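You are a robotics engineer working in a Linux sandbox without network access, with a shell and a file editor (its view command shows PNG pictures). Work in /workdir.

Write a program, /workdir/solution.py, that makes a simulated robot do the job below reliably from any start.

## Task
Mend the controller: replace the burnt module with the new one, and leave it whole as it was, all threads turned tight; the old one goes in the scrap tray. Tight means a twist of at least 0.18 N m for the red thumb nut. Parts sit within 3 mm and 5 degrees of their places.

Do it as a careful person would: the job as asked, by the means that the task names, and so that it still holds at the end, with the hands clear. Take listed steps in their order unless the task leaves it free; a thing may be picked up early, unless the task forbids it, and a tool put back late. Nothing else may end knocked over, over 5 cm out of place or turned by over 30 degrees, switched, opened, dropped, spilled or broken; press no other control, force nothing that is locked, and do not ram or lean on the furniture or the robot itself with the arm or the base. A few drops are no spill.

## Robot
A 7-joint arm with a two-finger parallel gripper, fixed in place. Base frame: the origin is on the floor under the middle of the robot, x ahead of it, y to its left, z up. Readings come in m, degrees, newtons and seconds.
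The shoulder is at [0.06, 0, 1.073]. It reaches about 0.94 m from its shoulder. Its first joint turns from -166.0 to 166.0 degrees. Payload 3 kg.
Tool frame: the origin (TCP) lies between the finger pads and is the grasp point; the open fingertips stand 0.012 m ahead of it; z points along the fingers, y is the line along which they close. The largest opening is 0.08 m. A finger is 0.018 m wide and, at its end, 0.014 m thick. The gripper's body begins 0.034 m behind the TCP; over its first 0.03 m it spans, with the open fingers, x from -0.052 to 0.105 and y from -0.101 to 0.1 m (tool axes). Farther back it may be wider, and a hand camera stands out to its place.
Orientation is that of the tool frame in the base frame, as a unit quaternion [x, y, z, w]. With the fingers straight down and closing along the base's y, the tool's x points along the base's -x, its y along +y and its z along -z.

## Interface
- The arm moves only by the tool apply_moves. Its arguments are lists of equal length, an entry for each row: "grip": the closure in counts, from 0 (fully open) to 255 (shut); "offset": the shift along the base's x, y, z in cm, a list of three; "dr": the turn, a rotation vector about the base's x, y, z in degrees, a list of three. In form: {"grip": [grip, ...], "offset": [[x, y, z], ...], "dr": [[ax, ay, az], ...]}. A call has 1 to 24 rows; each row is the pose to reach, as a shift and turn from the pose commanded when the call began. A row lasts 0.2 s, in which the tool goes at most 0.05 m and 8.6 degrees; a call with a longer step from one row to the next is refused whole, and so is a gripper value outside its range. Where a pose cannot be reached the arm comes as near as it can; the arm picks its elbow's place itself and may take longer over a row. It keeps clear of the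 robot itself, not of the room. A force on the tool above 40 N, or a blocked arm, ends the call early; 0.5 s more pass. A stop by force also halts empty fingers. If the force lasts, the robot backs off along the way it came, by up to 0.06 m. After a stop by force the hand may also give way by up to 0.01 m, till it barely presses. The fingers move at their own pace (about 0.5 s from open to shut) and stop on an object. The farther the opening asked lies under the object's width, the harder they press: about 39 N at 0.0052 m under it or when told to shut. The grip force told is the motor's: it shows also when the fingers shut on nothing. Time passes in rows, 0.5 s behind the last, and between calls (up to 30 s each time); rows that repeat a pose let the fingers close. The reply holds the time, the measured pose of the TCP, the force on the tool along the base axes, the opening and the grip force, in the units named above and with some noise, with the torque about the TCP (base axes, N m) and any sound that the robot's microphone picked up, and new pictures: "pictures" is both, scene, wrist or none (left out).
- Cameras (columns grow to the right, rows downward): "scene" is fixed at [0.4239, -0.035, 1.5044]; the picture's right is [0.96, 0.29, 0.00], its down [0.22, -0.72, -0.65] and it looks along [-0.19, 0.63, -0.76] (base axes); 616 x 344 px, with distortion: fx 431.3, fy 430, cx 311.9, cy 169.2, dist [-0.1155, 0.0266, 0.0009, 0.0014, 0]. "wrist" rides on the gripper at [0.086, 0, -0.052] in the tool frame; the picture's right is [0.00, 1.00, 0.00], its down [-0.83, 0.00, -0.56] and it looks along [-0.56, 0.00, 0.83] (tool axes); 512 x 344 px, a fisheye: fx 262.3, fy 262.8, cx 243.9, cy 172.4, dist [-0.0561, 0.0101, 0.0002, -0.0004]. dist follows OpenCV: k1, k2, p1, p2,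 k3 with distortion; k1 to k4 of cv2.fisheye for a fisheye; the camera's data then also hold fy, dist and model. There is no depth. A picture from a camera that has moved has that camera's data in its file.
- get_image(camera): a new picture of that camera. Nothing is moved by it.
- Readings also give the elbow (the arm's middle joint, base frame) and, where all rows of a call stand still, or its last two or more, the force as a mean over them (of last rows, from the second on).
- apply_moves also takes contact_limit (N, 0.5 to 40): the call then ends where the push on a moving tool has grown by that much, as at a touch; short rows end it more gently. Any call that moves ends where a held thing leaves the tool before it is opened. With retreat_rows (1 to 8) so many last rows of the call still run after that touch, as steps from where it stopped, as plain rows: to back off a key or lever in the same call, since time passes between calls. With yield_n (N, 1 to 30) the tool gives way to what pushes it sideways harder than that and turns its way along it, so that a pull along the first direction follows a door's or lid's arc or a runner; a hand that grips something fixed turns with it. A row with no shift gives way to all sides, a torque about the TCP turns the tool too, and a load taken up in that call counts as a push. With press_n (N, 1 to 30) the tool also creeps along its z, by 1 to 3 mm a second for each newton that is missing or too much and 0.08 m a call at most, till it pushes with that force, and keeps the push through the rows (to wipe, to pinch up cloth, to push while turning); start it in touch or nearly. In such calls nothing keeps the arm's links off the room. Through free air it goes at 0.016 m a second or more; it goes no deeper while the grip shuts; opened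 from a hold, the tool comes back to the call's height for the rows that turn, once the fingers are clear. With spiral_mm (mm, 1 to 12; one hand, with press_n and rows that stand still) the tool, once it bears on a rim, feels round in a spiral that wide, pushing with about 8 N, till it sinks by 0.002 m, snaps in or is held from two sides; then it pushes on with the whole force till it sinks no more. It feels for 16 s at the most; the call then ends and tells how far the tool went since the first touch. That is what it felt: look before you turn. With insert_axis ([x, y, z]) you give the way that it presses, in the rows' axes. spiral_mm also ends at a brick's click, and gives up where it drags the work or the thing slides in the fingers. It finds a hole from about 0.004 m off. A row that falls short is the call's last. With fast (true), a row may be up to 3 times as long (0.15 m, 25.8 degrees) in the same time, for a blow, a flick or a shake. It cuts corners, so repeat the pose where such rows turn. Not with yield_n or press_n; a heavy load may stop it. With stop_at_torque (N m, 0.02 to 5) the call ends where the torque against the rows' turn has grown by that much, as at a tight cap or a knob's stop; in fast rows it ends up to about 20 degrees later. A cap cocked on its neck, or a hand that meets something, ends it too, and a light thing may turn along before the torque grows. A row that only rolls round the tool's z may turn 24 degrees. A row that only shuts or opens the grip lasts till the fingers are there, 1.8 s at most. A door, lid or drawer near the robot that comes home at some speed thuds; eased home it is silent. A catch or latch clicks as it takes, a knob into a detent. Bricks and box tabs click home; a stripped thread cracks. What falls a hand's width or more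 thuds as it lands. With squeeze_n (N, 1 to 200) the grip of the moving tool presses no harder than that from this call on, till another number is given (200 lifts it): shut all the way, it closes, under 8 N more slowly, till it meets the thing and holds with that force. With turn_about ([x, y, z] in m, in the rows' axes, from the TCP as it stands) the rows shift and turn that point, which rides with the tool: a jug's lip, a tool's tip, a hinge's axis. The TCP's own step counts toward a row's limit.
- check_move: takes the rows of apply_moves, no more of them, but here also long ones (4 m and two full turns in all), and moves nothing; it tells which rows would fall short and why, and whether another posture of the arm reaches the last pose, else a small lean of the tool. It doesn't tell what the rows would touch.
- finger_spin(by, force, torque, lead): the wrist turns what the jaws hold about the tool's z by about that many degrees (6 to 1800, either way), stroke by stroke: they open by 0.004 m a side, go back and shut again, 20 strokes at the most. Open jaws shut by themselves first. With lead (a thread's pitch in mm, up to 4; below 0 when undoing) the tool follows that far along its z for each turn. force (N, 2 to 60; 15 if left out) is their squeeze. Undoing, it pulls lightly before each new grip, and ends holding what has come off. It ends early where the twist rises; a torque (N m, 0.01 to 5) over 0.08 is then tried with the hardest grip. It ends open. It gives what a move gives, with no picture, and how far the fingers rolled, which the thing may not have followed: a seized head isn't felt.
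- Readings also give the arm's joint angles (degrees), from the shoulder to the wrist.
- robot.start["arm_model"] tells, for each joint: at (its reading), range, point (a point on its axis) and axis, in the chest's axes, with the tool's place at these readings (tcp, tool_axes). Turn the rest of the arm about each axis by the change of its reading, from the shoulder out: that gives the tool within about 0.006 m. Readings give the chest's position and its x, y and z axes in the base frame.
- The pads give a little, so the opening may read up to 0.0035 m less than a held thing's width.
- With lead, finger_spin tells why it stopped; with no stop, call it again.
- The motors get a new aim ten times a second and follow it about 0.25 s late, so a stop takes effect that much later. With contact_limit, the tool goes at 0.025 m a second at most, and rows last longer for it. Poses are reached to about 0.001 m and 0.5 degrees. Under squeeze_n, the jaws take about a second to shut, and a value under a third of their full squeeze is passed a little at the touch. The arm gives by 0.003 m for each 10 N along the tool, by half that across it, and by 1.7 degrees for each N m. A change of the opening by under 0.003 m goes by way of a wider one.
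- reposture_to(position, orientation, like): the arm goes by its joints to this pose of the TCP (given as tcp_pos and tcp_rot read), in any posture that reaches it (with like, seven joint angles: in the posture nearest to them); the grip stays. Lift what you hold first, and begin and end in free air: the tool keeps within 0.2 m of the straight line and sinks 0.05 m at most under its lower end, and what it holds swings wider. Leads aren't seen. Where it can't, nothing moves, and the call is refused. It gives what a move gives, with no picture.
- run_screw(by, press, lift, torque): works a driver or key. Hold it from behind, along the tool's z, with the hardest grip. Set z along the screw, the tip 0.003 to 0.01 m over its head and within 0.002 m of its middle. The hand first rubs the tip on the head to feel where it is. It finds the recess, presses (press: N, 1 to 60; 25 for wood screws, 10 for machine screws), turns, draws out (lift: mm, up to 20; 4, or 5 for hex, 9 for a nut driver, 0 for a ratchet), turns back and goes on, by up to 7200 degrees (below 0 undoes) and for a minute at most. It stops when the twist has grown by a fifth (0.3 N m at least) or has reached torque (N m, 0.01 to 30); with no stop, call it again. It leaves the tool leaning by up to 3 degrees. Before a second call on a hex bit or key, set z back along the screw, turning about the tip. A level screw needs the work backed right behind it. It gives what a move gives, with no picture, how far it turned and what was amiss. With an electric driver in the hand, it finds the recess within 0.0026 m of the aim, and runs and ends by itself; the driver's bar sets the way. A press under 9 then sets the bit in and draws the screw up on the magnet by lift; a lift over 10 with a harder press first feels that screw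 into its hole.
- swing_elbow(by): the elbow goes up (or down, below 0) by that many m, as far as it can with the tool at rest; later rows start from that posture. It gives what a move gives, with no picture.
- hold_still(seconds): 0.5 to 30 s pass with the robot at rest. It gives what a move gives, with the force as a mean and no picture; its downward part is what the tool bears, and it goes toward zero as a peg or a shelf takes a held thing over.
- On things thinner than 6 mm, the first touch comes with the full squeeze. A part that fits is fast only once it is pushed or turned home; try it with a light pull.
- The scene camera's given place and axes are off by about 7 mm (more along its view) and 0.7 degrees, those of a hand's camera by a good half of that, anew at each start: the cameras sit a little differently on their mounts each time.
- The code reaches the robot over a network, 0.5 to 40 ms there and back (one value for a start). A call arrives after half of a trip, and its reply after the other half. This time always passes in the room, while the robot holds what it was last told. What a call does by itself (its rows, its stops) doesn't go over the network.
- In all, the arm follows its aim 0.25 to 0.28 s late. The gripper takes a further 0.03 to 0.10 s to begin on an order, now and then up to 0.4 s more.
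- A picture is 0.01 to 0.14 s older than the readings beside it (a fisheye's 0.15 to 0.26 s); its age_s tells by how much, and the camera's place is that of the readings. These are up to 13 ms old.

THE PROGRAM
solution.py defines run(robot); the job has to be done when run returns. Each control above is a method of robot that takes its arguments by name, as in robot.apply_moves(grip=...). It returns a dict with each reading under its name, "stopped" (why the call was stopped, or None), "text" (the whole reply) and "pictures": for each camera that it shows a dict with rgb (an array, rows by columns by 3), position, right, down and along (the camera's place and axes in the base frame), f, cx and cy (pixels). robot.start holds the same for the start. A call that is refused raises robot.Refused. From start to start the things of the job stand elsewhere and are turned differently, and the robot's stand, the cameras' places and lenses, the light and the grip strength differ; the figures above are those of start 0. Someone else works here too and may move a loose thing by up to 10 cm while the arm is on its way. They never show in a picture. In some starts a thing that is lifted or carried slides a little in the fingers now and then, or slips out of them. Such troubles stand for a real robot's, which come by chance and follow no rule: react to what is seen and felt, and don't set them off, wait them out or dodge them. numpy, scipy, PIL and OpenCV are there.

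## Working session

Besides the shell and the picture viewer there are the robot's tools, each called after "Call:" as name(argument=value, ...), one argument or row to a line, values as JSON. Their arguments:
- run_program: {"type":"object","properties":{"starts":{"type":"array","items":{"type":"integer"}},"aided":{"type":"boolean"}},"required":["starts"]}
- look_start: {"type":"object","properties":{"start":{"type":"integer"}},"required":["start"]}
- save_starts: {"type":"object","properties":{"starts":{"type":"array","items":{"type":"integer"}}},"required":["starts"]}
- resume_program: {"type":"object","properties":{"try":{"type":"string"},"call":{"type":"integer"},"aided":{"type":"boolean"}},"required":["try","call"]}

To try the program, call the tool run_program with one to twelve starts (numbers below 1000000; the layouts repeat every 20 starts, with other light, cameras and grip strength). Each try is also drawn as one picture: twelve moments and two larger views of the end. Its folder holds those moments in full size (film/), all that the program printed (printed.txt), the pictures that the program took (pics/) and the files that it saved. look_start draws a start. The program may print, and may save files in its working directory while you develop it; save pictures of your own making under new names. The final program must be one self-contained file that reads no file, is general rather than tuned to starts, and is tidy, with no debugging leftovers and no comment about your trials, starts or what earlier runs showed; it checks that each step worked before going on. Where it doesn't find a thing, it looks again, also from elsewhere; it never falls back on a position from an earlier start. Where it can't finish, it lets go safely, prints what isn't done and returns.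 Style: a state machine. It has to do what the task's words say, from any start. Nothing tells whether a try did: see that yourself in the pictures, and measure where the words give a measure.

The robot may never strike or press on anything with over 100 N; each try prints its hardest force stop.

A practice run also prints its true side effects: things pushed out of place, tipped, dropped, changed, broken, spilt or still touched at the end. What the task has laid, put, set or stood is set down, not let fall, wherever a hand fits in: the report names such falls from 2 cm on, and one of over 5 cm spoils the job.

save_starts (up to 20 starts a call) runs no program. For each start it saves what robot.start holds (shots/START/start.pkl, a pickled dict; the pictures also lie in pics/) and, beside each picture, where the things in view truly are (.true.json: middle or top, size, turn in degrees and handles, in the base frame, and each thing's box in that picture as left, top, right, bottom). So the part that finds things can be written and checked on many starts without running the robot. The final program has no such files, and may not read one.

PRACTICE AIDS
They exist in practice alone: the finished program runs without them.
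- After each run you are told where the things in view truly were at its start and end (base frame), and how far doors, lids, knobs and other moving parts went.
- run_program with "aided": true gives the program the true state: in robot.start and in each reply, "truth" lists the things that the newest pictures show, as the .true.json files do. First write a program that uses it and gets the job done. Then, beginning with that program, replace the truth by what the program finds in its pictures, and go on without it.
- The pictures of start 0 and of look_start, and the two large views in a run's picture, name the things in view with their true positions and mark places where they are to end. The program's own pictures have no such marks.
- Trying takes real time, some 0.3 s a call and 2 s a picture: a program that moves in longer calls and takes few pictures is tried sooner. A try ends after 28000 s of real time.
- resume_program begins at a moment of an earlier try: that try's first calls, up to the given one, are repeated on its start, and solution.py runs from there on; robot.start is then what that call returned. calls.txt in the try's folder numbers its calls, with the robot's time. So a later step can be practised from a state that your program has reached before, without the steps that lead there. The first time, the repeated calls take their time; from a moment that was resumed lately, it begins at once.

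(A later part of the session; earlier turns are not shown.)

```bash
cd /workdir && cat src/c_search.py src/d_arm.py
```

```text
CELL = 0.004
MAP_X, MAP_Y = np.arange(-0.42, 0.42, CELL), np.arange(-0.34, 0.30, CELL)
MAP_SIZE = (len(MAP_X), len(MAP_Y))


def overhead_map(views, images, screens, frame, level):
    """The pictures laid over each other on a level plane, and where any of them shows that plane."""
    grid = frame.at(lattice(MAP_X, MAP_Y, [level]))
    total, weight = np.zeros(MAP_SIZE, np.float32), np.zeros(MAP_SIZE, np.float32)
    for view, image in zip(views, images):
        seen = view.shows(grid, screens).reshape(MAP_SIZE)
        total += seen * sample(image, view.project(grid).reshape(MAP_SIZE + (2,)))
        weight += seen
    return total / np.maximum(weight, 1), (weight > 0).astype(np.float32)


def likely_poses(shape, views, screens, frame, level, count):
    """Where on a level a patch of the shape's colour and size stands out on all sides: (contrast, pose)."""
    images = [view.image(shape) - np.median(view.image(shape)[view.mat]) for view in views]
    values, known = overhead_map(views, images, screens, frame, level)
    a, b = shape.half[:2]
    span = CELL * np.arange(-int(np.hypot(a, b) / CELL) - 5, int(np.hypot(a, b) / CELL) + 6)
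    yaws = np.arange(0, 180, np.clip(np.degrees(b / a), 4, 15))

    def mean(mask, least):
        kernel = (mask / mask.sum()).astype(np.float32)
        share = cv2.filter2D(known, -1, kernel, borderType=cv2.BORDER_CONSTANT)
        total = cv2.filter2D(values, -1, kernel, borderType=cv2.BORDER_CONSTANT)
        return np.where(share > least, total / np.maximum(share, least), np.nan)

    responses = []
    for yaw in yaws:
        x, y = np.moveaxis((lattice(span, span, [0]) @ turn(Z, yaw))[:, :2].reshape(len(span), len(span), 2), 2, 0)
        inner = mean((np.abs(x) < a) & (np.abs(y) < b), 0.5)
        sides = [(np.abs(x) < a) & (np.abs(y - s * (b + 0.011)) < 0.005) for s in (-1, 1)]
        sides += [(np.abs(y) < b) & (np.abs(x - s * (a + 0.011)) < 0.005) for s in (-1, 1)]
        contrasts = np.sort(np.nan_to_num([inner - mean(side, 0.3) for side in sides], nan=9), axis=0)
        contrasts = np.where(contrasts > 8, contrasts[0], contrasts)
        responses.append(np.where(contrasts[0] > 8, 0, 0.5 * contrasts[0] + 0.5 * contrasts.mean(0)))
    best, which = np.max(responses, axis=0), np.argmax(responses, axis=0)
    peaks = np.argwhere((best == ndimage.maximum_filter(best, 9)) & (best > 0.08))
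    found = [(best[i, j], frame * Pose([MAP_X[i], MAP_Y[j], level], turn(Z, yaws[which[i, j]]))) for i, j in peaks]
    return sorted(found, key=lambda entry: -entry[0])[:count]


def recognise(thing, guess, views, screens):
    """The thing's pose near a guess, trying each way that it can lie; and the share that matches."""
    pieces = [(thing.shape, Pose())]
    best = fit(pieces, guess, views, screens, thing.freedom)
    if best[1] < 0.8:
        span = np.arange(-0.015, 0.016, 0.003)
        shifts = lattice(span, span, np.arange(-0.012, 0.013, 0.006) if thing.portable else [0])
        poses = [guess] + [Pose(guess.p, turn(Z, guess.yaw + yaw) @ lie) for lie, yaws in thing.lies for yaw in yaws]
        for pose in best_matches(pieces, poses, shifts, views, screens, 6):
            found = fit(pieces, pose, views, screens, thing.freedom)
            if found[1] > best[1] + 0.03:
                best = found
    return best


def surface_warmth(pose, views, screens):
    """How brown a module's body looks."""
    spots = lattice([-0.008, 0, 0.008], [-0.0175, 0.0175], [-0.003, 0, 0.004])
    normals = np.sign(spots * Y) @ pose.R.T
    values = []
    for view in views:
        points = pose.at(spots)
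        seen = view.shows(points, screens) & (np.sum(unit(view.camera.p - points) * normals, 1) > 0.25)
        values += list(sample(view.channels["warm"] - view.channels["green"], view.project(points))[0 + np.flatnonzero(seen)])
    return np.mean(values) if values else 0.0


def tab_evidence(pose, views, screens):
    """Above zero if the module's single tab is at its +y end and the pair at its -y end.

    The tabs are mirrors. From outside a tab shows the bench and is lighter than the black top behind
    it; from inside it shows that top and is darker than what lies behind it.
    """
    evidence = 0.0
    for view, end in itertools.product(views, (-1, 1)):
        spots = lattice([-0.007, 0, 0.007], [end * 0.0135], [0.0125, 0.014])
        points = pose.at(np.vstack([spots + dx * X for dx in (-0.001, 0, 0.001)]))
        toward = unit(pose.local(view.camera.p) - spots.mean(0))
        if abs(toward[1]) > max(0.35, 1.3 * abs(toward[0])) and view.shows(points, screens).all():
            left, middle, right = sample(view.channels["light"], view.project(points)).reshape(3, 3, 2).mean((0, 2))
            lighter = np.median([middle - left, middle - right, 0])
            from_outside = toward[1] * end > 0
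            evidence += end * np.clip(lighter, -0.5, 0.5) * (0.5 if from_outside else -1.0)
    return evidence


def wireframe(pieces, pose, view):
    """Points on all of a model's edges that are in view, and the direction of each in the picture."""
    points, tangents = [], []
    for shape, offset in pieces:
        placed = pose * offset
        own, along = shape.outline(placed.local(view.camera.p), creases=True)
        own, along = placed.at(own), along @ placed.R.T
        seen = view.shows(own)
        for other, other_offset in pieces:
            seen &= ~other.box(pose * other_offset).hides(view.camera.p, own, 0.002) | (other is shape)
        points.append(own[seen])
        tangents.append(along[seen])
    points, tangents = np.vstack(points), np.vstack(tangents)
    run = view.project(points + 1e-4 * tangents) - view.project(points)
    return points, np.round(np.arctan2(run[:, 1], run[:, 0]) / (np.pi / 8)).astype(int) % 8


def find_in_hand(pieces, expected, view, axes):
    """Where a held part lies between the pads, which let it shift and turn only in their own plane;
    and how well its edges match there."""
    def strengths(pose, shifts):
        points, directions = wireframe(pieces, pose, view)
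        pixels = view.project(points + shifts[:, None])
        total = sum((sample(view.sharpness[k], pixels[:, directions == k]).sum(1) for k in set(directions)), np.zeros(len(shifts)))
        return total / max(len(points), 30)

    def search(pose, spans, step, pitches):
        shifts = step * lattice(*(np.arange(-span, span + 1) for span in spans)) @ axes.T
        tries = [Pose(pose.p, turn(axes[:, 1], pitch) @ pose.R) for pitch in pitches]
        scores = np.array([strengths(turned, shifts) for turned in tries])
        scores -= 3 * np.linalg.norm(pose.p + shifts - expected.p, axis=1)
        scores -= 0.002 * np.array([[angle_between(turned.R[:, 2], expected.R[:, 2])] for turned in tries])
        i, j = np.unravel_index(scores.argmax(), scores.shape)
        return tries[i].shifted(shifts[j]), scores[i, j]

    def polish(pose):
        for _ in range(2):
            pose, score = search(pose, (4, 1, 4), 0.00025, np.arange(-1.5, 1.6, 0.5))
        return pose, score

    near = polish(search(expected, (5, 3, 5), 0.0005, [0])[0])
    far = polish(search(near[0], (17, 0, 17), 0.0007, np.arange(-30, 31, 2))[0])
    return far if far[1] > near[1] + 0.02 else near


# --------------------------------------------------------------------------------------------- arm

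DOWN = np.diag([-1.0, 1.0, -1.0])
FULL_OPENING = 0.08
WRIST_BACK, WRIST_OFFSET, ARM_LENGTH = 0.207, 0.088, 0.716
ROLL_MIDDLE, ROLL_RANGE = 45, 150


def pointing(point, yaw, axis=-Z):
    """A pose of the tool with the fingers along `axis`, rolled to `yaw`."""
    return Pose(point, swing(-Z, axis) @ turn(Z, yaw) @ DOWN)


def heading(tool):
    flat = swing(tool.R[:, 2], -Z) @ tool.R
    return np.degrees(np.arctan2(-flat[1, 0], -flat[0, 0]))


def finger_boxes(tool, opening, margin=0.0):
    segments = ((0.009, 0.0, 0.015, -0.012, 0.012), (0.010, 0.004, 0.027, -0.024, -0.010), (0.012, 0.010, 0.040, -0.036, -0.021))
    return [Box(tool, [-x - margin, side * (opening / 2 + inner), back], [x + margin, side * (opening / 2 + outer + margin), front + margin])
            for x, inner, outer, back, front in segments for side in (-1, 1)]


def palm_box(tool):
    return Box(tool, [-0.028, -0.102, -0.11], [0.028, 0.102, -0.034])


@lru_cache(maxsize=None)
def hand_skin(opening):
    """Points all over the hand in the tool's frame, and the room that each should have."""
    fingers = np.vstack([box.skin(0.007) for box in finger_boxes(Pose(), opening)])
    camera, back, wrist = (Box(Pose(), low, high) for low, high in (
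        ([0.04, -0.024, -0.11], [0.112, 0.024, -0.040]), ([-0.054, -0.04, -0.11], [0, 0.04, -0.036]), ([-0.05, -0.05, -0.26], [0.05, 0.05, -0.11])))
    body = np.vstack([box.skin(0.012) for box in (palm_box(Pose()), camera, back)])
    body = np.vstack([body[body[:, 2] > -0.06], wrist.skin(0.05), camera.skin(0.04), palm_box(Pose()).skin(0.04)])
    return np.vstack([fingers, body]), np.r_[np.zeros(len(fingers)), np.full(len(body), 0.004)]


class Arm:
    """The robot's controls, in terms of poses. Moves start from the measured pose."""

    def __init__(self, robot):
        self.robot, self.reading = robot, robot.start
        self.shoulder = np.add(robot.start["chest position"], robot.start["arm_model"]["point"][1])
        self.opening = FULL_OPENING
        self.lens = self.tool.inverse() * View(robot.start["pictures"]["wrist"]).nominal

    @property
    def tool(self):
        return Pose(self.reading["tcp_pos"], Rotation.from_quat(self.reading["tcp_rot"]).as_matrix())

    @property
    def gap(self):
        return self.reading["finger_gap"]

    @property
    def gripping(self):
        return self.reading["grasp_force"] > 3 and self.gap > 0.005

    def azimuth(self, point):
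        return np.degrees(np.arctan2(point[1] - self.shoulder[1], point[0] - self.shoulder[0]))

    def overreach(self, tool):
        """By how much the pose lies beyond the arm's reach."""
        axis = tool.R[:, 2]
        way = tool.p - WRIST_BACK * axis - self.shoulder
        along = way @ axis
        return np.hypot(along, np.linalg.norm(way - along * axis) - WRIST_OFFSET) - ARM_LENGTH

    def roll(self, tool):
        """How far the pose turns the last joint from the middle of its range."""
        return wrap(heading(tool) - self.azimuth(tool.p) - ROLL_MIDDLE)

    def can_take(self, tool):
        return self.overreach(tool) <= 0 and abs(self.roll(tool)) <= ROLL_RANGE

    def within_reach(self, tool):
        return tool.shifted(unit((self.shoulder - tool.p) * [1, 1, 0]) * 1.1 * max(0, self.overreach(tool) + 0.008))

    def aimed_at(self, point, yaw, distance, tilt):
        """The tool's pose at which the wrist camera looks at a point, so far off the vertical."""
        R = pointing(point, yaw).R @ turn(Y, angle_between(self.lens.R[:, 2], Z) - tilt)
        return self.within_reach(Pose(point - R @ self.lens.at(distance * Z), R))

    def path(self, start, goal, step):
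        """Poses from start to goal, rolling the way round that the last joint allows."""
        joint = self.azimuth(self.tool.p) - self.reading["joint angles"][6]
        first = joint + wrap(heading(start) - joint)
        last = first + wrap(heading(goal) - first)
        if abs(last - first) > 20:
            last = self.azimuth(goal.p) + ROLL_MIDDLE + self.roll(goal)
        a, b = start.R[:, 2], goal.R[:, 2]
        count = int(max(np.linalg.norm(goal.p - start.p) / step, (abs(last - first) + angle_between(a, b)) / 8)) + 1
        return [pointing(start.p + k * (goal.p - start.p), first + k * (last - first), a + k * (b - a))
                for k in np.arange(1, count + 1) / count]

    def follow(self, poses, rest=1, **options):
        """Goes through the poses. Gives the reason if the arm stopped on the way."""
        origin, rows = self.tool, list(poses) + [poses[-1]] * rest
        grip = round(255 * (1 - self.opening / FULL_OPENING))
        for first in range(0, len(rows), 20):
            batch = rows[first:first + 20]
            self.reading = self.robot.apply_moves(
                grip=[grip] * len(batch), offset=[(100 * (row.p - origin.p)).tolist() for row in batch],
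                dr=[Rotation.from_matrix(row.R @ origin.R.T).as_rotvec(degrees=True).tolist() for row in batch], **options)
            if self.reading["stopped"] or "out of reach" in self.reading["text"]:
                return self.reading["stopped"] or "out of reach"
            origin = batch[-1]
        return None

    def move(self, goal, step=0.03, **options):
        return self.follow(self.path(self.tool, goal, step), **options)

    def shift(self, way, step=0.03, **options):
        return self.move(self.tool.shifted(way), step, **options)

    def settle(self, goal, within=0.0005):
        for _ in range(4):
            tool = self.tool
            if np.linalg.norm(tool.p - goal.p) < within and Rotation.from_matrix(tool.R @ goal.R.T).magnitude() < 8 * within:
                break
            self.move(goal, 0.01)

    def set_jaws(self, opening):
        self.opening = opening
        self.follow([self.tool])

    def press_down(self, force, **options):
        self.follow([self.tool], rest=3, press_n=force, insert_axis=[0, 0, -1], **options)

    def spin(self, **options):
        self.reading = self.robot.finger_spin(**options)
        self.opening = 0.0 if self.gripping else self.gap
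        return self.reading["stopped"] or ""

    def picture(self, camera):
        return self.robot.get_image(camera=camera)["pictures"][camera]
```

```bash
cd /workdir && cat src/e_bench.py src/f_plan.py
```

```text
# ------------------------------------------------------------------------------------------- bench

class Thing:
    """Something on the bench, and where it is believed to be."""

    portable, freedom = False, slack(0.01, 0.0003, 0.1, 10)
    lies = [(np.eye(3), range(0, 180, 10))]
    least_share, view_count, view_height = 0.5, 2, 0.15

    def __init__(self, name):
        self.name, self.pose, self.seen = name, None, False

    def boxes(self):
        return [Box(self.pose, *self.bounds)]

    def oriented(self, pose, views, screens):
        """Of the poses that have the same outline, the one that the pictures bear out."""
        return pose


class Block(Thing):
    shape, bounds = BLOCK, ([-0.115, -0.05, -BLOCK_HEIGHT], [0.115, 0.05, 0])
    lies = [(np.eye(3), range(-6, 7, 3))]
    view_height = 0.13


class Pad(Thing):
    shape, bounds = PAD, (-PAD.half, PAD.half)


class Tray(Thing):
    shape, bounds = TRAY, (-TRAY.half, TRAY.half)
    floor = -0.0085

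    def boxes(self):
        x, y, z = TRAY.half + 0.001
        walls = [Box(self.pose, [s * (x - 0.006), -y, -z], [s * x, y, z]) for s in (-1, 1)]
        return walls + [Box(self.pose, [-x, s * (y - 0.006), -z], [x, s * y, z]) for s in (-1, 1)]

    def holds(self, part):
        return np.all(np.abs(self.pose.local(part.pose.p)) < TRAY.half - [0.012, 0.012, -0.002])


class Part(Thing):
    """A thing that the robot handles."""

    portable, freedom = True, slack(0.005, 0.004, 8, 10)
    least_share, view_height = 0.62, 0.09
    touch_force = 3.5

    @property
    def tilt(self):
        return angle_between(self.pose.R[:, 2], Z)

    def corners(self, pose):
        return pose.at(lattice(*zip(*self.bounds)))

    def squared(self, hold):
        """A hold after the closing pads have centred the part and turned it square to themselves."""
        k = np.abs(hold.R[1]).argmax()
        return Pose(hold.p * [1, 0, 1], swing(hold.R[:, k], np.sign(hold.R[1, k]) * Y) @ hold.R)


class Nut(Part):
    shape, detail, bounds = NUT, NUT_DETAIL, ([-0.012, -0.012, -0.0104], [0.012, 0.012, 0.0046])
    lies = [(np.eye(3), [0])] + [(turn(X, tilt), range(0, 360, 30)) for tilt in (35, 70)] + [(turn(X, 90), range(0, 180, 30))]
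    symmetries = [turn(Z, yaw) for yaw in range(0, 360, 15)]
    tip_levels = (-0.007, -0.0045)
    threaded = tight = crossed = False

    def squared(self, hold):
        return Pose(hold.p * [1, 0, 1], swing(hold.R[:, 2], hold.R[:, 2] * [1, 0, 1]) @ hold.R)

    def grips(self):
        """Ways to close the fingers on it: the point, the line of closing, the width."""
        axis = self.pose.R[:, 2]
        ways = [turn(Z, yaw) @ X for yaw in range(0, 360, 15)] if abs(axis[2]) > 0.95 else [Z, -Z]
        return [(self.pose.p, unit(np.cross(axis, way)), 0.0255) for way in ways]


class Bar(Part):
    shape, detail, bounds = BAR, BAR_DETAIL, (-BAR.half, BAR.half)
    freedom = slack(0.005, 0.004, 2, 3)
    lies = [(turn(Y, pitch), range(-12, 13, 2)) for pitch in (-12, -8, -4, 0, 4, 8, 12)]
    symmetries = [np.eye(3), turn(Z, 180)]
    least_share, view_height = 0.55, 0.11
    tip_levels, touch_force = (-0.0035,), 7

    def grips(self):
        return [(self.pose.at([side * 0.025, 0, 0]), -side * self.pose.R[:, 1], 0.016) for side in (-1, 1)]


class Module(Part):
    shape, detail, bounds = MODULE, MODULE_DETAIL, ([-0.013, -0.021, -MODULE_Z], [0.013, 0.021, 0.016])
    lies = [(lie, range(0, 180, 15)) for lie in (np.eye(3), turn(Y, 90), turn(X, 90))]
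    symmetries = [np.eye(3)]
    view_count, tip_levels = 3, (-0.0055, 0.0)

    def oriented(self, pose, views, screens):
        return pose if tab_evidence(pose, views, screens) >= 0 else pose * Pose(R=turn(Z, 180))

    def grips(self):
        return [(self.pose.at([0, 0, 0.002]), side * self.pose.R[:, k], 2 * MODULE.half[k])
                for k in (0, 1) for side in (-1, 1) if abs(self.pose.R[2, k]) < 0.5]


class Bench:
    """All that is known of the things on the bench."""

    def __init__(self):
        self.block, self.tray, self.pad = Block("controller"), Tray("scrap tray"), Pad("foam pad")
        self.nuts, self.bar = [Nut("thumb nut"), Nut("thumb nut")], Bar("clamp bar")
        self.burnt, self.new = Module("burnt module"), Module("new module")
        self.parts = self.nuts + [self.bar, self.burnt, self.new]
        self.socket_x = None
        self.bare = self.clutter = np.zeros(MAP_SIZE)

    @property
    def frame(self):
        return self.block.pose

    @property
    def level(self):
        return self.frame.p[2] - BLOCK_HEIGHT

    def boxes(self, *but):
        """Boxes round everything on the bench but the given things."""
        things = [self.block, self.tray, self.pad] + self.parts
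        boxes = [box for thing in things if thing.pose is not None and thing not in but for box in thing.boxes()]
        boxes += [Box(self.frame, [x - 0.0045, -0.0045, 0], [x + 0.0045, 0.0045, STUD_TOP]) for x in (-STUD_X, STUD_X)]
        boxes += [Box(self.frame * Pose([x, 0, MODULE_Z]), *Module.bounds) for x in SOCKET_X if x != self.socket_x]
        return boxes + [Box(self.frame, [-0.0685, -0.0255, 0], [0.0685, 0.0255, 0.005])]

    def on_block(self, pose):
        x, y, z = self.frame.local(pose.p)
        return abs(x) < 0.12 and abs(y) < 0.055 and z > 0.002

    def may_lie_at(self, thing, point):
        """Whether something could bear a thing there."""
        if not thing.portable:
            return True
        height = point[2] - self.level
        if self.on_block(Pose(point)):
            return height < BLOCK_HEIGHT + 0.06
        return 0 < height < 0.045 and self.lookup(self.clutter, point[None])[0] < 0.05

    def doubt(self, thing):
        thing.seen = False

    def shift_block(self, pose):
        """The controller was seen at a new pose; what lies on it has gone along."""
        for part in self.parts:
            if part.pose is not None and self.on_block(part.pose):
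                part.pose = pose * self.frame.inverse() * part.pose
        self.block.pose = pose

    def chart(self, views):
        """Maps the bare mat; what hides it behind the controller, such as the leaflet, counts as a steep slope."""
        mats = [view.mat.astype(np.float32) for view in views]
        share, _ = overhead_map(views, mats, self.boxes(), self.frame, -BLOCK_HEIGHT)
        self.bare = CELL * ndimage.distance_transform_edt(ndimage.binary_closing(share > 0.3))
        flats = [view.mat | (view.channels["warm"] < np.median(view.channels["warm"][view.mat]) - 0.15) for view in views]
        share, known = overhead_map(views, [flat.astype(np.float32) for flat in flats], self.boxes(), self.frame, -BLOCK_HEIGHT)
        heap = (share < 0.15) & (MAP_Y > 0.055) & ((known > 0) | (MAP_Y > 0.15))
        heap = ndimage.binary_opening(np.pad(heap, 20, mode="edge"), np.ones((13, 13)))[20:-20, 20:-20]
        self.clutter = ndimage.maximum_filter(1.7 * CELL * np.cumsum(heap, axis=1), (7, 3))

    def lookup(self, chart, points):
        local = self.frame.local(points)
        return ndimage.map_coordinates(chart, [(local[:, 0] - MAP_X[0]) / CELL, (local[:, 1] - MAP_Y[0]) / CELL], order=1, mode="nearest")

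    def room(self, points, *but):
        """How far each point is from the bench and from all things but the given ones."""
        height = points[:, 2] - self.level
        heap = self.lookup(self.clutter, points)
        room = np.where(heap > 0.002, 0.5 * (height - heap), height)
        low = height < 0.12
        if low.any():
            room[low] = np.min([room[low]] + [box.distance(points[low]) for box in self.boxes(*but)], axis=0)
        return room

    def hand_room(self, tool, opening, *but):
        points, margins = hand_skin(round(opening, 3))
        return np.min(self.room(tool.at(points), *but) - margins)


# ---------------------------------------------------------------------------------------- planning

LEANS = (0, 3, -3, 7, -7, 14, -14, 22, -22, 30, -30, 38, -38)


class Site:
    """Where a part is to go: its seat in the frame of a base, and how deep it sinks in to get there."""

    def __init__(self, base, seat, depth=0.0, turns=None):
        self.base, self.seat, self.depth, self.turns = base, seat, depth, turns

    def options(self, part, hold):
        """Poses of the part in the base's frame, each with a cost."""
        return [(0.0, self.seat * Pose(R=R)) for R in self.turns or part.symmetries]


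class Rest(Site):
    """A bare spot of the mat, where a part is set down as nearly upright as may be for a better grip."""

    def options(self, part, hold):
        up = hold.R[:, 2]
        upright = np.degrees(np.arctan2(up[0], -up[2]))
        options = []
        for lean, yaw in itertools.product((upright,) + LEANS, range(0, 360, 30)):
            R = turn(Z, yaw) @ DOWN @ turn(Y, -lean) @ hold.R
            tilt = angle_between(R[:, 2], Z)
            if abs(lean) <= 40 and tilt < angle_between(part.pose.R[:, 2], Z) + 3:
                askew = min(abs(wrap(Pose(R=R @ same).yaw)) for same in part.symmetries[:2]) if tilt < 5 else 0
                lowest = part.corners(Pose(R=R))[:, 2].min()
                options.append((tilt / 3 + askew / 45, Pose(self.seat.p - lowest * Z, R)))
        return options


class Planner:
    """Chooses poses of the hand that the arm can take and that keep clear of things."""

    def __init__(self, arm, bench):
        self.arm, self.bench = arm, bench

    def strain(self, tool):
        """A cost for leaning, and for turning the camera away from the controller's front."""
        if not self.arm.can_take(tool):
            return np.inf
        return angle_between(tool.R[:, 2], -Z) / 10 + abs(wrap(heading(tool) - self.bench.frame.yaw - 90)) / 180

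    def crowding(self, tool, opening, part):
        """A cost for coming close to things at this pose and on the way down to it."""
        room = min(self.bench.hand_room(tool.shifted(up * Z), opening, part) for up in (0, 0.008, 0.02))
        return np.inf if room < -0.001 else 800 * max(0, 0.003 - room)

    @staticmethod
    def cheapest(options, further_cost, limit=np.inf):
        """The option with the least total of its listed cost and a further one that is slow to find."""
        best = None
        for cost, option in sorted(options, key=lambda entry: entry[0]):
            if cost >= limit:
                break
            cost += further_cost(option, limit - cost)
            if cost < limit:
                best, limit = option, cost
        return (np.inf if best is None else limit), best

    def placing(self, part, hold, opening, site, limit=np.inf):
        """The best pose for the held part at a site, in the frame of the site's base: (cost, pose)."""
        def tool(seat):
            return site.base.pose * seat * hold.inverse()

        options = [(cost + self.strain(tool(seat)), seat) for cost, seat in site.options(part, hold)]
        return self.cheapest(options, lambda seat, _: self.crowding(tool(seat), opening, part), limit)

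    def grasp(self, part, site):
        """The best way to take a part so that it can go to a site: the tool's pose and opening; or None."""
        options = []
        for (point, closing, width), lean, (rank, tips) in itertools.product(part.grips(), LEANS, enumerate(part.tip_levels)):
            down = unit(closing * closing[2] - Z)
            axis = turn(closing, lean) @ down
            ahead = 0.006 * np.cos(np.radians(lean)) + 0.009 * abs(np.sin(np.radians(lean)))
            tool = Pose(point - 0.006 * axis - (tips + ahead) * down, np.column_stack([np.cross(closing, axis), closing, axis]))
            options.append((self.strain(tool) + 1.5 * rank, (tool, width + 0.010)))

        def further_cost(option, limit):
            tool, opening = option
            cost = self.crowding(tool, opening, part)
            return cost if cost >= limit else cost + self.placing(part, tool.inverse() * part.pose, opening, site, limit - cost)[0]

        return self.cheapest(options, further_cost)[1]

    def over_stud(self, point):
        """The most upright pose with the tool at a point that the arm can reach."""
        outward = unit((point - self.arm.shoulder) * [1, 1, 0])
        poses = [pointing(point, self.bench.frame.yaw + 90, np.tan(np.radians(lean)) * outward - Z) for lean in np.arange(0, 10, 0.5)]
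        return next((pose for pose in poses if self.arm.overreach(pose) <= 0), poses[-1])

    def rest(self):
        """A site on the mat with room all round, near the robot; or None."""
        spots = lattice(np.arange(-0.26, 0.23, 0.02), np.arange(-0.22, 0.12, 0.02), [-BLOCK_HEIGHT])
        points = self.bench.frame.at(spots)
        bare = self.bench.lookup(self.bench.bare, points)
        room = np.min([box.distance(points + 0.055 * Z) for box in self.bench.boxes()], axis=0)
        beyond = np.array([self.arm.overreach(pointing(point, 0)) for point in points])
        merit = 2 * np.minimum(bare, 0.05) + np.minimum(room, 0.11) - np.maximum(beyond + 0.06, 0) - 0.3 * np.maximum(spots[:, 1], 0)
        merit[bare < 0.028] = -np.inf
        return Rest(self.bench.block, Pose(spots[merit.argmax()])) if np.isfinite(merit.max()) else None

    def lookouts(self, thing, point, count):
        """Poses from which the camera sees a thing at a point well, from different sides."""
        spots = point + lattice(*([-h, 0, h] for h in np.minimum(thing.shape.half, 0.015)))
        screens = self.bench.boxes(thing)
        options = []
        for yaw in self.bench.frame.yaw + 90 + np.arange(0, 360, 20):
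            for height in thing.view_height + np.arange(0, 0.13, 0.02):
                tool = self.arm.within_reach(pointing(point + height * Z, yaw))
                if self.arm.can_take(tool) and self.bench.hand_room(tool, FULL_OPENING) > 0.02:
                    seen = 1 - hidden(screens, tool.at(self.arm.lens.p), spots).mean()
                    options.append((seen - 0.3 * self.strain(tool) - 2 * height, tool))
                    break
        chosen = []
        while options and len(chosen) < count:
            apart = [min([80] + [abs(wrap(heading(tool) - heading(other))) for other in chosen]) for _, tool in options]
            chosen.append(options.pop(np.argmax([merit + gap / 120 for (merit, _), gap in zip(options, apart)]))[1])
        chosen.sort(key=self.arm.roll)
        here = self.arm.roll(self.arm.tool)
        return chosen[::-1] if chosen and here > (self.arm.roll(chosen[0]) + self.arm.roll(chosen[-1])) / 2 else chosen

    def route(self, goal, load, hold):
        """Poses from here to the goal: straight, or else over the top at the least height that is clear."""
        start = self.arm.tool
        burden = np.zeros((0, 3)) if load is None else Box(hold, *load.bounds).skin(0.008)

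        def room(tool):
            return min([self.bench.hand_room(tool, max(self.arm.opening, self.arm.gap), load)] + list(self.bench.room(tool.at(burden), load)))

        routes = []
        for top in [-np.inf] + list(max(start.p[2], goal.p[2]) + np.array([0, 0.015, 0.03, 0.05, 0.08, 0.12, 0.17])):
            a, b = (self.arm.within_reach(end.shifted((top - end.p[2]) * Z)) if top > end.p[2] else end for end in (start, goal))
            across = self.arm.path(a, b, 0.03)
            clear = min(room(tool) for tool in [a] + self.arm.path(a, b, 0.01))
            rise = [] if a is start else self.arm.path(start, a, 0.02)
            sink = [] if b is goal else self.arm.path(b, goal, 0.02)
            routes.append((clear, rise + rise[-1:] + across + across[-1:] * bool(sink) + sink))
            if clear > 0.012:
                break
        return max(routes, key=lambda entry: entry[0])[1]
```

```bash
cd /workdir && cat src/g_skills.py src/h_job.py
```

```text
# ------------------------------------------------------------------------------------------ skills

class Worker:
    """Looking, taking and placing, each checked."""

    def __init__(self, robot):
        self.arm, self.bench = Arm(robot), Bench()
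        self.planner = Planner(self.arm, self.bench)
        self.mount = Pose()
        self.load = self.hold = self.hold_seen = None

    # Moving

    def check_load(self, stopped=None):
        """Notices that the carried part has left the fingers."""
        if self.load is not None:
            self.load.pose = self.arm.tool * self.hold
            if not self.arm.gripping or "left" in (stopped or ""):
                part, self.load = self.load, None
                part.seen = False
                raise Setback(f"the {part.name} slipped out of the fingers")

    def travel(self, goal):
        stopped = self.arm.follow(self.planner.route(goal, self.load, self.hold), rest=2)
        self.check_load(stopped)
        if stopped and np.linalg.norm(self.arm.tool.p - goal.p) > 0.02:
            raise Setback(f"the arm stopped on its way: {stopped}")

    def feel(self, way, force, step=0.002):
        """Moves gently until something is touched. Tells whether that happened."""
        stopped = self.arm.shift(way, step, contact_limit=force)
        self.check_load(stopped)
        return stopped is not None

    def rise(self, height):
        self.check_load(self.arm.move(self.arm.within_reach(self.arm.tool.shifted(height * Z)), 0.015))

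    # Looking

    def look(self):
        tool = self.arm.tool
        screens = finger_boxes(tool, self.arm.gap + 0.002, 0.002) + [palm_box(tool)]
        return View(self.arm.picture("wrist"), self.mount, screens)

    def look_from(self, poses):
        views = []
        for pose in poses:
            self.travel(pose)
            views.append(self.look())
            views[-1].screens += self.load.boxes() if self.load else []
        return views

    def survey(self, wide=False):
        """Pictures of the bench round the controller."""
        frame = self.bench.frame
        aims = [(0.17, -0.10, 0), (0, 0, 0), (-0.17, -0.10, 0)]
        if wide:
            aims = [(-0.2, 0.02, -60), (-0.04, 0.03, -70), (0, -0.12, 0), (0.04, 0.03, 70), (0.22, 0.02, 60)]
        return self.look_from([self.arm.aimed_at(frame.at([x, y, 0]), frame.yaw + 90 + yaw, 0.27, 30) for x, y, yaw in aims])

    def still_there(self, thing, views):
        """Follows a small shift of a flat thing. False if it is not where the pictures should show it."""
        screens = self.bench.boxes(thing)
        if sum(len(view.outline(thing.shape, thing.pose, screens)[0]) for view in views) < 25:
            return True
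        pose, share = fit([(thing.shape, Pose())], thing.pose, views, screens, slack(0.001, 0.0001, 0.01, 0.5))
        if share >= thing.least_share:
            self.believe(thing, pose)
        return share >= thing.least_share - 0.15

    def believe(self, thing, pose):
        if thing is self.bench.block:
            self.bench.shift_block(pose)
        thing.pose, thing.seen = pose, True

    def guesses(self, thing, views):
        """Likely poses of a thing in the pictures, the best first."""
        bench, screens = self.bench, self.bench.boxes(thing)
        if thing.portable:
            levels = (0.012 - BLOCK_HEIGHT, 0.012, 0.030)
        else:
            levels = (-BLOCK_HEIGHT - thing.bounds[0][2],)
            screens = [] if thing is bench.block else screens
        found = [entry for level in levels for entry in likely_poses(thing.shape, views, screens, bench.frame, level, 8)]
        found = [(contrast, pose) for contrast, pose in found if bench.may_lie_at(thing, pose.p)]
        ranked = []
        for contrast, pose in sorted(found, key=lambda entry: -entry[0])[:8]:
            if thing is bench.block and pose.R[:, 0] @ bench.frame.R[:, 0] < 0:
                pose = pose * Pose(R=turn(Z, 180))
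            pose, share = recognise(thing, pose, views, screens)
            if all(np.linalg.norm(pose.p - other.p) > 0.02 or share > merit for merit, other in ranked):
                ranked.append((share, pose))
        return sorted(ranked, key=lambda entry: -entry[0])

    def inspect(self, thing, guess):
        """Looks closely at a guessed pose. Tells whether the thing is there."""
        self.bench.doubt(thing)
        views = self.look_from(self.planner.lookouts(thing, guess.p, thing.view_count))
        if not views:
            return False
        before = self.bench.frame
        if thing is not self.bench.block and not self.still_there(self.bench.block, views):
            self.bench.block.seen = False
        if self.bench.on_block(guess):
            guess = self.bench.frame * before.inverse() * guess
        pose, share = recognise(thing, guess, views, self.bench.boxes(thing) if thing is not self.bench.block else [])
        if share < thing.least_share or not self.bench.may_lie_at(thing, pose.p):
            return False
        self.believe(thing, thing.oriented(pose, views, self.bench.boxes(thing)))
        return True

    def locate(self, thing):
        """Finds a thing: where it is believed to be, or else anywhere on the bench."""
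        if thing.pose is not None and self.inspect(thing, thing.pose):
            return
        views = []
        for wide in (False, True):
            views += self.survey(wide)
            if any(self.inspect(thing, guess) for _, guess in self.guesses(thing, views)[:3]):
                return
        raise Setback(f"the {thing.name} was not found")

    # Handling

    def take_hold(self, part, expected):
        """Records how the part lies in the closed fingers."""
        tool = self.arm.tool
        self.load, self.hold = part, part.squared(tool.inverse() * expected)
        seen, _ = find_in_hand(part.detail, tool * self.hold, self.look(), tool.R)
        self.hold_seen = tool.inverse() * seen
        if np.linalg.norm(self.hold_seen.p - self.hold.p) > 0.004 or angle_between(self.hold_seen.R[:, 2], self.hold.R[:, 2]) > 4:
            self.hold = self.hold_seen

    def check_hold(self):
        """Looks at the carried part and follows a slide in the fingers. Gives the picture."""
        tool, view = self.arm.tool, self.look()
        seen, strength = find_in_hand(self.load.detail, tool * self.hold_seen, view, tool.R)
        seen = tool.inverse() * seen
        shift = (seen.p - self.hold_seen.p) * [1, 0, 1]
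        if strength > 0.3 and (np.linalg.norm(shift) > 0.0013 or angle_between(seen.R[:, 2], self.hold_seen.R[:, 2]) > 2.6):
            self.hold, self.hold_seen = Pose(self.hold.p + shift, seen.R @ self.hold_seen.R.T @ self.hold.R), seen
        self.check_load()
        return view

    def close_in(self, part, tool, opening):
        """Brings the open fingers round a part, with a last look on the way."""
        self.travel(self.arm.within_reach(tool.shifted(0.045 * Z)))
        self.arm.set_jaws(opening)
        views, screens = [self.look()], self.bench.boxes(part)
        if len(views[0].outline(part.shape, part.pose, screens)[0]) > 20:
            if fit([(part.shape, Pose())], part.pose, views, screens, slack(0.0005, 0.0005, 1, 1))[1] < 0.35:
                part.seen = False
                raise Setback(f"the {part.name} is no longer where it was")
        above = tool.shifted(-0.020 * tool.R[:, 2])
        self.arm.move(above, 0.012)
        self.arm.settle(above, 0.001)
        if self.feel(tool.p - above.p, 6, 0.004) and np.linalg.norm(self.arm.tool.p - tool.p) > 0.004:
            raise Setback(f"the fingers met something beside the {part.name}")
        self.arm.settle(tool, 0.0007)

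    def take(self, part, site):
        """Picks a part up so that it can go to the site. False if there is no such grip."""
        grasp = self.planner.grasp(part, site)
        if grasp is None:
            return False
        tool, opening = grasp
        self.close_in(part, tool, opening)
        self.arm.set_jaws(0.0)
        if not self.arm.gripping or abs(self.arm.gap + 0.010 - opening) > 0.005:
            self.arm.set_jaws(opening)
            raise Setback(f"the fingers did not close on the {part.name}")
        self.take_hold(part, part.pose)
        self.lift()
        return True

    def lift(self):
        goal = self.arm.tool.p[2] + 0.024
        for _ in range(3):
            if not self.feel((goal - self.arm.tool.p[2]) * Z, 12, 0.004):
                self.check_hold()
                return
        self.release()
        raise Setback("the part is caught")

    def release(self):
        part, self.load = self.load, None
        part.pose, part.seen = self.arm.tool * self.hold, False
        self.arm.set_jaws(min(self.arm.gap + 0.009, FULL_OPENING))
        return part

    def line_up(self, site):
        """Brings the carried part over its site, looking at both on the way. Gives its seat."""
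        seat = None
        for height in (0.030, 0.006):
            for _ in range(3):
                hold = self.hold
                _, seat = self.planner.placing(self.load, hold, self.arm.gap + 0.009, site)
                if seat is None:
                    return None
                goal = (site.base.pose * seat * hold.inverse()).shifted((site.depth + height) * Z)
                if height > 0.01 or np.linalg.norm((goal.p - self.arm.tool.p)[:2]) > 0.01:
                    self.travel(goal)
                else:
                    self.check_load(self.arm.move(goal, 0.01))
                if not self.still_there(site.base, [self.check_hold()]):
                    site.base.seen = False
                    raise Setback(f"the {site.base.name} is no longer where it was")
                if self.hold is hold:
                    break
        self.arm.settle((site.base.pose * seat * self.hold.inverse()).shifted((site.depth + 0.004) * Z), 0.0004 if site.depth else 0.001)
        self.check_load()
        return site.base.pose * seat

    def set_down(self, site):
        """Lowers the carried part to its site by touch and lets go. False if it cannot go there as it is held."""
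        part = self.load
        seat = self.line_up(site)
        if seat is None:
            return False

        def too_high():
            return (self.arm.tool * self.hold).p[2] - seat.p[2]

        allowed = 0.0022 if site.depth else 0.004
        for _ in range(3):
            before = too_high()
            touched = self.feel(-(before + 0.006) * Z, part.touch_force)
            if touched and (too_high() < allowed or before - too_high() < 0.001):
                break
        if too_high() > allowed:
            self.check_hold()
        if too_high() > allowed and site.depth:
            self.arm.press_down(6, **({"spiral_mm": 4} if too_high() > site.depth - 0.003 else {}))
            self.check_load()
        if too_high() > allowed + 0.001:
            self.rise(0.02)
            raise Setback(f"the {part.name} did not go down into its place")
        self.release()
        return True

    def carry(self, part, site):
        """Takes a part to a site; or to a rest on the mat, if it needs another grip first."""
        if self.load is None:
            self.locate(part)
            if not self.take(part, site):
                site = self.resting_place()
                if not self.take(part, site):
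                    raise Setback(f"there is no room to grip the {part.name}")
        if not self.set_down(site) and not self.set_down(self.resting_place()):
            raise Setback(f"there is no room to set the {part.name} down")
        self.withdraw()

    def resting_place(self):
        self.bench.chart(self.survey())
        site = self.planner.rest()
        if site is None:
            raise Setback("there is no bare spot on the mat")
        return site

    def withdraw(self):
        self.arm.shift(-0.022 * self.arm.tool.R[:, 2], 0.008)
        self.rise(0.02)


# --------------------------------------------------------------------------------------------- job

THREAD_PITCH_MM, TIGHT_TORQUE = 1.0, 0.27
PARKING_Y = -0.035
NUT_FOOT, NUT_START, NUT_ENTRY = 0.0104, 0.0058, 0.0042


class State(Enum):
    FIND_CONTROLLER = "find the controller"
    FIND_THING = "find a thing"
    UNSCREW_NUT = "unscrew a thumb nut"
    PARK_NUT = "put a thumb nut aside"
    PARK_BAR = "put the clamp bar aside"
    SCRAP_MODULE = "put the burnt module in the scrap tray"
    FIT_MODULE = "fit the new module"
    LAY_BAR = "lay the clamp bar on its studs"
    START_NUT = "put a thumb nut on its stud"
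    TIGHTEN_NUT = "tighten a thumb nut"
    CHECK_WORK = "check the work"
    DONE = "done"


class Repair(Worker):
    """The state machine. Each state does one step; what is then known of the parts decides the next."""

    MOST_STEPS, MOST_SETBACKS_IN_A_ROW = 110, 7

    def __init__(self, robot):
        super().__init__(robot)
        self.surveyed = self.checked = False
        self.actions = {
            State.FIND_CONTROLLER: self.find_controller, State.FIND_THING: self.locate,
            State.UNSCREW_NUT: self.unscrew_nut, State.PARK_NUT: self.park_nut, State.PARK_BAR: self.park_bar,
            State.SCRAP_MODULE: self.scrap_module, State.FIT_MODULE: self.fit_module, State.LAY_BAR: self.lay_bar,
            State.START_NUT: self.start_nut, State.TIGHTEN_NUT: self.tighten_nut, State.CHECK_WORK: self.check_work}

    def run(self):
        setbacks = 0
        for _ in range(self.MOST_STEPS):
            state, thing = self.next_state()
            if state is State.DONE:
                print("Done: the new module is in, both nuts are tight and the burnt module is in the tray.")
                return
            self.checked = False
            try:
                self.actions[state](thing)
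                setbacks = setbacks if state is State.FIND_THING else 0
            except (Setback, self.arm.robot.Refused) as trouble:
                print(f"Could not {state.value} this time: {trouble}.")
                setbacks += 1
                if setbacks >= self.MOST_SETBACKS_IN_A_ROW:
                    break
        self.give_up()

    # What is where

    def sits_at(self, part, place, within, height, tilt):
        miss = self.bench.frame.local(part.pose.p) - place
        return part is not self.load and np.linalg.norm(miss[:2]) < within and abs(miss[2]) < height and part.tilt < tilt

    def stud_under(self, nut):
        return next((x for x in (-STUD_X, STUD_X) if self.sits_at(nut, [x, 0, NUT_Z + 0.003], 0.003, 0.0052, 12)), None)

    def parking_under(self, nut):
        return next((x for x in (-STUD_X, STUD_X) if self.sits_at(nut, [x, PARKING_Y, NUT_FOOT], 0.006, 0.003, 10)), None)

    def bar_at(self, place, within, height, tilt):
        askew = abs((self.bench.bar.pose.yaw - self.bench.frame.yaw + 90) % 180 - 90)
        return self.sits_at(self.bench.bar, place, within, height, tilt) and askew < 4

    def bar_on_studs(self):
        return self.bar_at([0, 0, BAR_Z], 0.003, 0.0022, 3)

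    def bar_out_of_the_way(self):
        bar = self.bench.bar
        return self.bar_at([0, PARKING_Y, 0.020], 0.008, 0.004, 5) or (bar is not self.load and not self.bench.on_block(bar.pose))

    def burnt_in_tray(self):
        return self.bench.burnt is not self.load and self.bench.tray.holds(self.bench.burnt)

    def new_in_socket(self):
        new = self.bench.new
        askew = abs(wrap(new.pose.yaw - self.bench.frame.yaw))
        return self.sits_at(new, [self.bench.socket_x, 0, MODULE_Z], 0.0028, 0.002, 5) and askew < 5

    def next_state(self):
        bench = self.bench
        if not self.surveyed:
            return State.FIND_CONTROLLER, None
        for thing in [bench.block, bench.tray] + bench.parts:
            if not thing.seen and thing is not self.load:
                return State.FIND_THING, thing
        nuts = sorted(bench.nuts, key=lambda nut: nut is not self.load)
        swapped = self.new_in_socket()
        for nut in nuts:
            if nut.threaded and not (swapped and self.bar_on_studs() and not nut.crossed):
                if self.load is None:
                    return State.UNSCREW_NUT, nut
        if not swapped and self.load not in (bench.burnt, bench.new):
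            if not self.bar_out_of_the_way():
                loose = [nut for nut in nuts if self.parking_under(nut) is None]
                return (State.PARK_NUT, loose[0]) if loose and self.load is not bench.bar else (State.PARK_BAR, bench.bar)
        if not self.burnt_in_tray() and self.load in (None, bench.burnt):
            return State.SCRAP_MODULE, bench.burnt
        if not swapped:
            return State.FIT_MODULE, bench.new
        if not self.bar_on_studs() and self.load in (None, bench.bar):
            return State.LAY_BAR, bench.bar
        for nut in sorted(nuts, key=lambda nut: (nut is not self.load, self.stud_under(nut) is None)):
            if not nut.tight:
                return (State.START_NUT if self.stud_under(nut) is None else State.TIGHTEN_NUT), nut
        return (State.DONE if self.checked else State.CHECK_WORK), None

    # The states

    def sight_controller(self):
        """The controller's rough pose, from either camera, with the hand moved about if need be."""
        home = self.arm.tool
        for angle in (0, 35, -35, 70, -70):
            if angle:
                about = Pose(self.arm.shoulder, turn(Z, angle))
                self.arm.move(Pose(about.at(home.p - about.p), about.R @ home.R), rest=2)
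            for camera in ("scene", "wrist"):
                pose = spot_controller(View(self.arm.picture(camera)), self.arm.shoulder)
                if pose is not None:
                    return pose
        raise Setback("it is not in sight")

    def find_controller(self, _):
        bench, arm = self.bench, self.arm
        rough = self.sight_controller()
        arm.move(arm.aimed_at(rough.p, rough.yaw + 90, 0.32, 28), rest=2)
        views = [self.look()]
        frame = spot_controller(views[0], arm.shoulder)
        if frame is None:
            raise Setback("the hand's camera does not see it")
        self.assume_closed(frame)
        bench.chart(views)
        front = frame.yaw + 90
        poses = [arm.aimed_at(frame.p, front + yaw, distance, tilt) for yaw, distance, tilt in ((-70, 0.23, 34), (0, 0.20, 18), (80, 0.23, 34), (0, 0.18, 48))]
        poses += [arm.within_reach(pointing(frame.at([x, -0.005, 0.078]), front)) for x in (-0.07, 0.07)]
        views += self.look_from(poses)
        frame, self.mount, share = calibrate(WHOLE_CONTROLLER, frame, views, controller_screens(frame))
        if share < 0.6:
            raise Setback("its pictures do not agree")
        self.assume_closed(frame)
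        warmth = [surface_warmth(frame * Pose([x, 0, MODULE_Z]), views, bench.bar.boxes()) for x in SOCKET_X]
        bench.socket_x = SOCKET_X[int(np.argmax(warmth))]
        self.believe(bench.burnt, frame * Pose([bench.socket_x, 0, MODULE_Z]))
        views = views[:5] + self.survey()
        for thing in (bench.tray, bench.pad, bench.new):
            for share, pose in self.guesses(thing, views)[:1]:
                thing.pose = pose if share > 0.45 else None
        bench.chart(views)
        self.surveyed = True

    def assume_closed(self, frame):
        bench = self.bench
        bench.block.pose, bench.block.seen = frame, True
        self.believe(bench.bar, frame * Pose([0, 0, BAR_Z]))
        for nut, x in zip(bench.nuts, (-STUD_X, STUD_X)):
            self.believe(nut, frame * Pose([x, 0, NUT_Z]))
            nut.threaded = True

    def enclose_nut(self, nut):
        """Sets the open fingers round a nut on its stud, on the stud's axis."""
        x, height = self.stud_under(nut), self.bench.frame.local(nut.pose.p)[2]
        if x is None:
            nut.threaded = nut.tight = nut.crossed = False
            raise Setback("it is not on a stud")
        self.close_in(nut, self.planner.over_stud(self.bench.frame.at([x, 0, height + 0.005])), 0.040)

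    def unscrew_nut(self, nut):
        self.locate(nut)
        self.enclose_nut(nut)
        below = nut.pose.p - self.arm.tool.p
        nut.tight = nut.seen = False
        for attempt in range(7):
            harder = {"force": 20} if attempt < 4 else {"force": 35, "torque": 0.6}
            self.arm.spin(by=-1800, lead=-THREAD_PITCH_MM, **harder)
            if self.arm.gripping:
                nut.threaded = nut.crossed = False
                self.take_hold(nut, Pose(self.arm.tool.p + below, nut.pose.R))
                self.lift()
                return
        self.withdraw()
        raise Setback("it does not come off")

    def free_end(self, nut, taken):
        """The end of the controller nearest to a nut, of those that the other nut has not taken."""
        other = taken(next(other for other in self.bench.nuts if other is not nut))
        return -other if other is not None else np.copysign(STUD_X, self.bench.frame.local(nut.pose.p)[0])

    def park_nut(self, nut):
        self.carry(nut, Site(self.bench.block, Pose([self.free_end(nut, self.parking_under), PARKING_Y, NUT_FOOT])))

    def park_bar(self, bar):
        self.carry(bar, Site(self.bench.block, Pose([0, PARKING_Y, 0.020])))

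    def scrap_module(self, burnt):
        tray = self.bench.tray
        if self.load is None:
            self.locate(tray)
        turns = [turn(Z, yaw) for yaw in range(0, 360, 15)]
        self.carry(burnt, Site(tray, Pose([0, 0, tray.floor + MODULE_Z]), turns=turns))

    def fit_module(self, new):
        self.carry(new, Site(self.bench.block, Pose([self.bench.socket_x, 0, MODULE_Z]), 0.005))

    def lay_bar(self, bar):
        self.carry(bar, Site(self.bench.block, Pose([0, 0, BAR_Z]), STUD_TOP - BAR_Z + 0.005))

    def start_nut(self, nut):
        self.carry(nut, Site(self.bench.block, Pose([self.free_end(nut, self.stud_under), 0, NUT_Z + NUT_START]), NUT_ENTRY))

    def tighten_nut(self, nut):
        self.enclose_nut(nut)
        nut.threaded, nut.seen = True, False
        for _ in range(5):
            stopped = self.arm.spin(by=1800, lead=THREAD_PITCH_MM, force=20, torque=TIGHT_TORQUE)
            if stopped:
                break
        self.arm.set_jaws(0.045)
        self.withdraw()
        nut.pose = self.bench.frame * Pose([self.stud_under(nut), 0, NUT_Z])
        self.locate(nut)
        nut.crossed = self.bench.frame.local(nut.pose.p)[2] > NUT_Z + 0.002
        nut.tight = "torque" in stopped and not nut.crossed
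        if not nut.tight:
            raise Setback("it did not come down tight on the bar")

    def check_work(self, _):
        self.locate(self.bench.tray)
        self.locate(self.bench.burnt)
        self.clear_hands()
        self.checked = True

    def clear_hands(self):
        frame = self.bench.frame
        self.travel(self.arm.aimed_at(frame.p, frame.yaw + 90, 0.3, 30))

    def give_up(self):
        state, _ = self.next_state()
        print(f"Not finished. The step that is due: {state.value}.")
        try:
            if self.load is not None and not self.set_down(self.resting_place()):
                raise Setback("no room")
        except (Setback, self.arm.robot.Refused):
            if self.load is not None:
                self.arm.shift(-0.3 * Z, 0.004, contact_limit=4)
                self.release()
        self.withdraw()
        self.rise(0.08)


def run(robot):
    Repair(robot).run()
```

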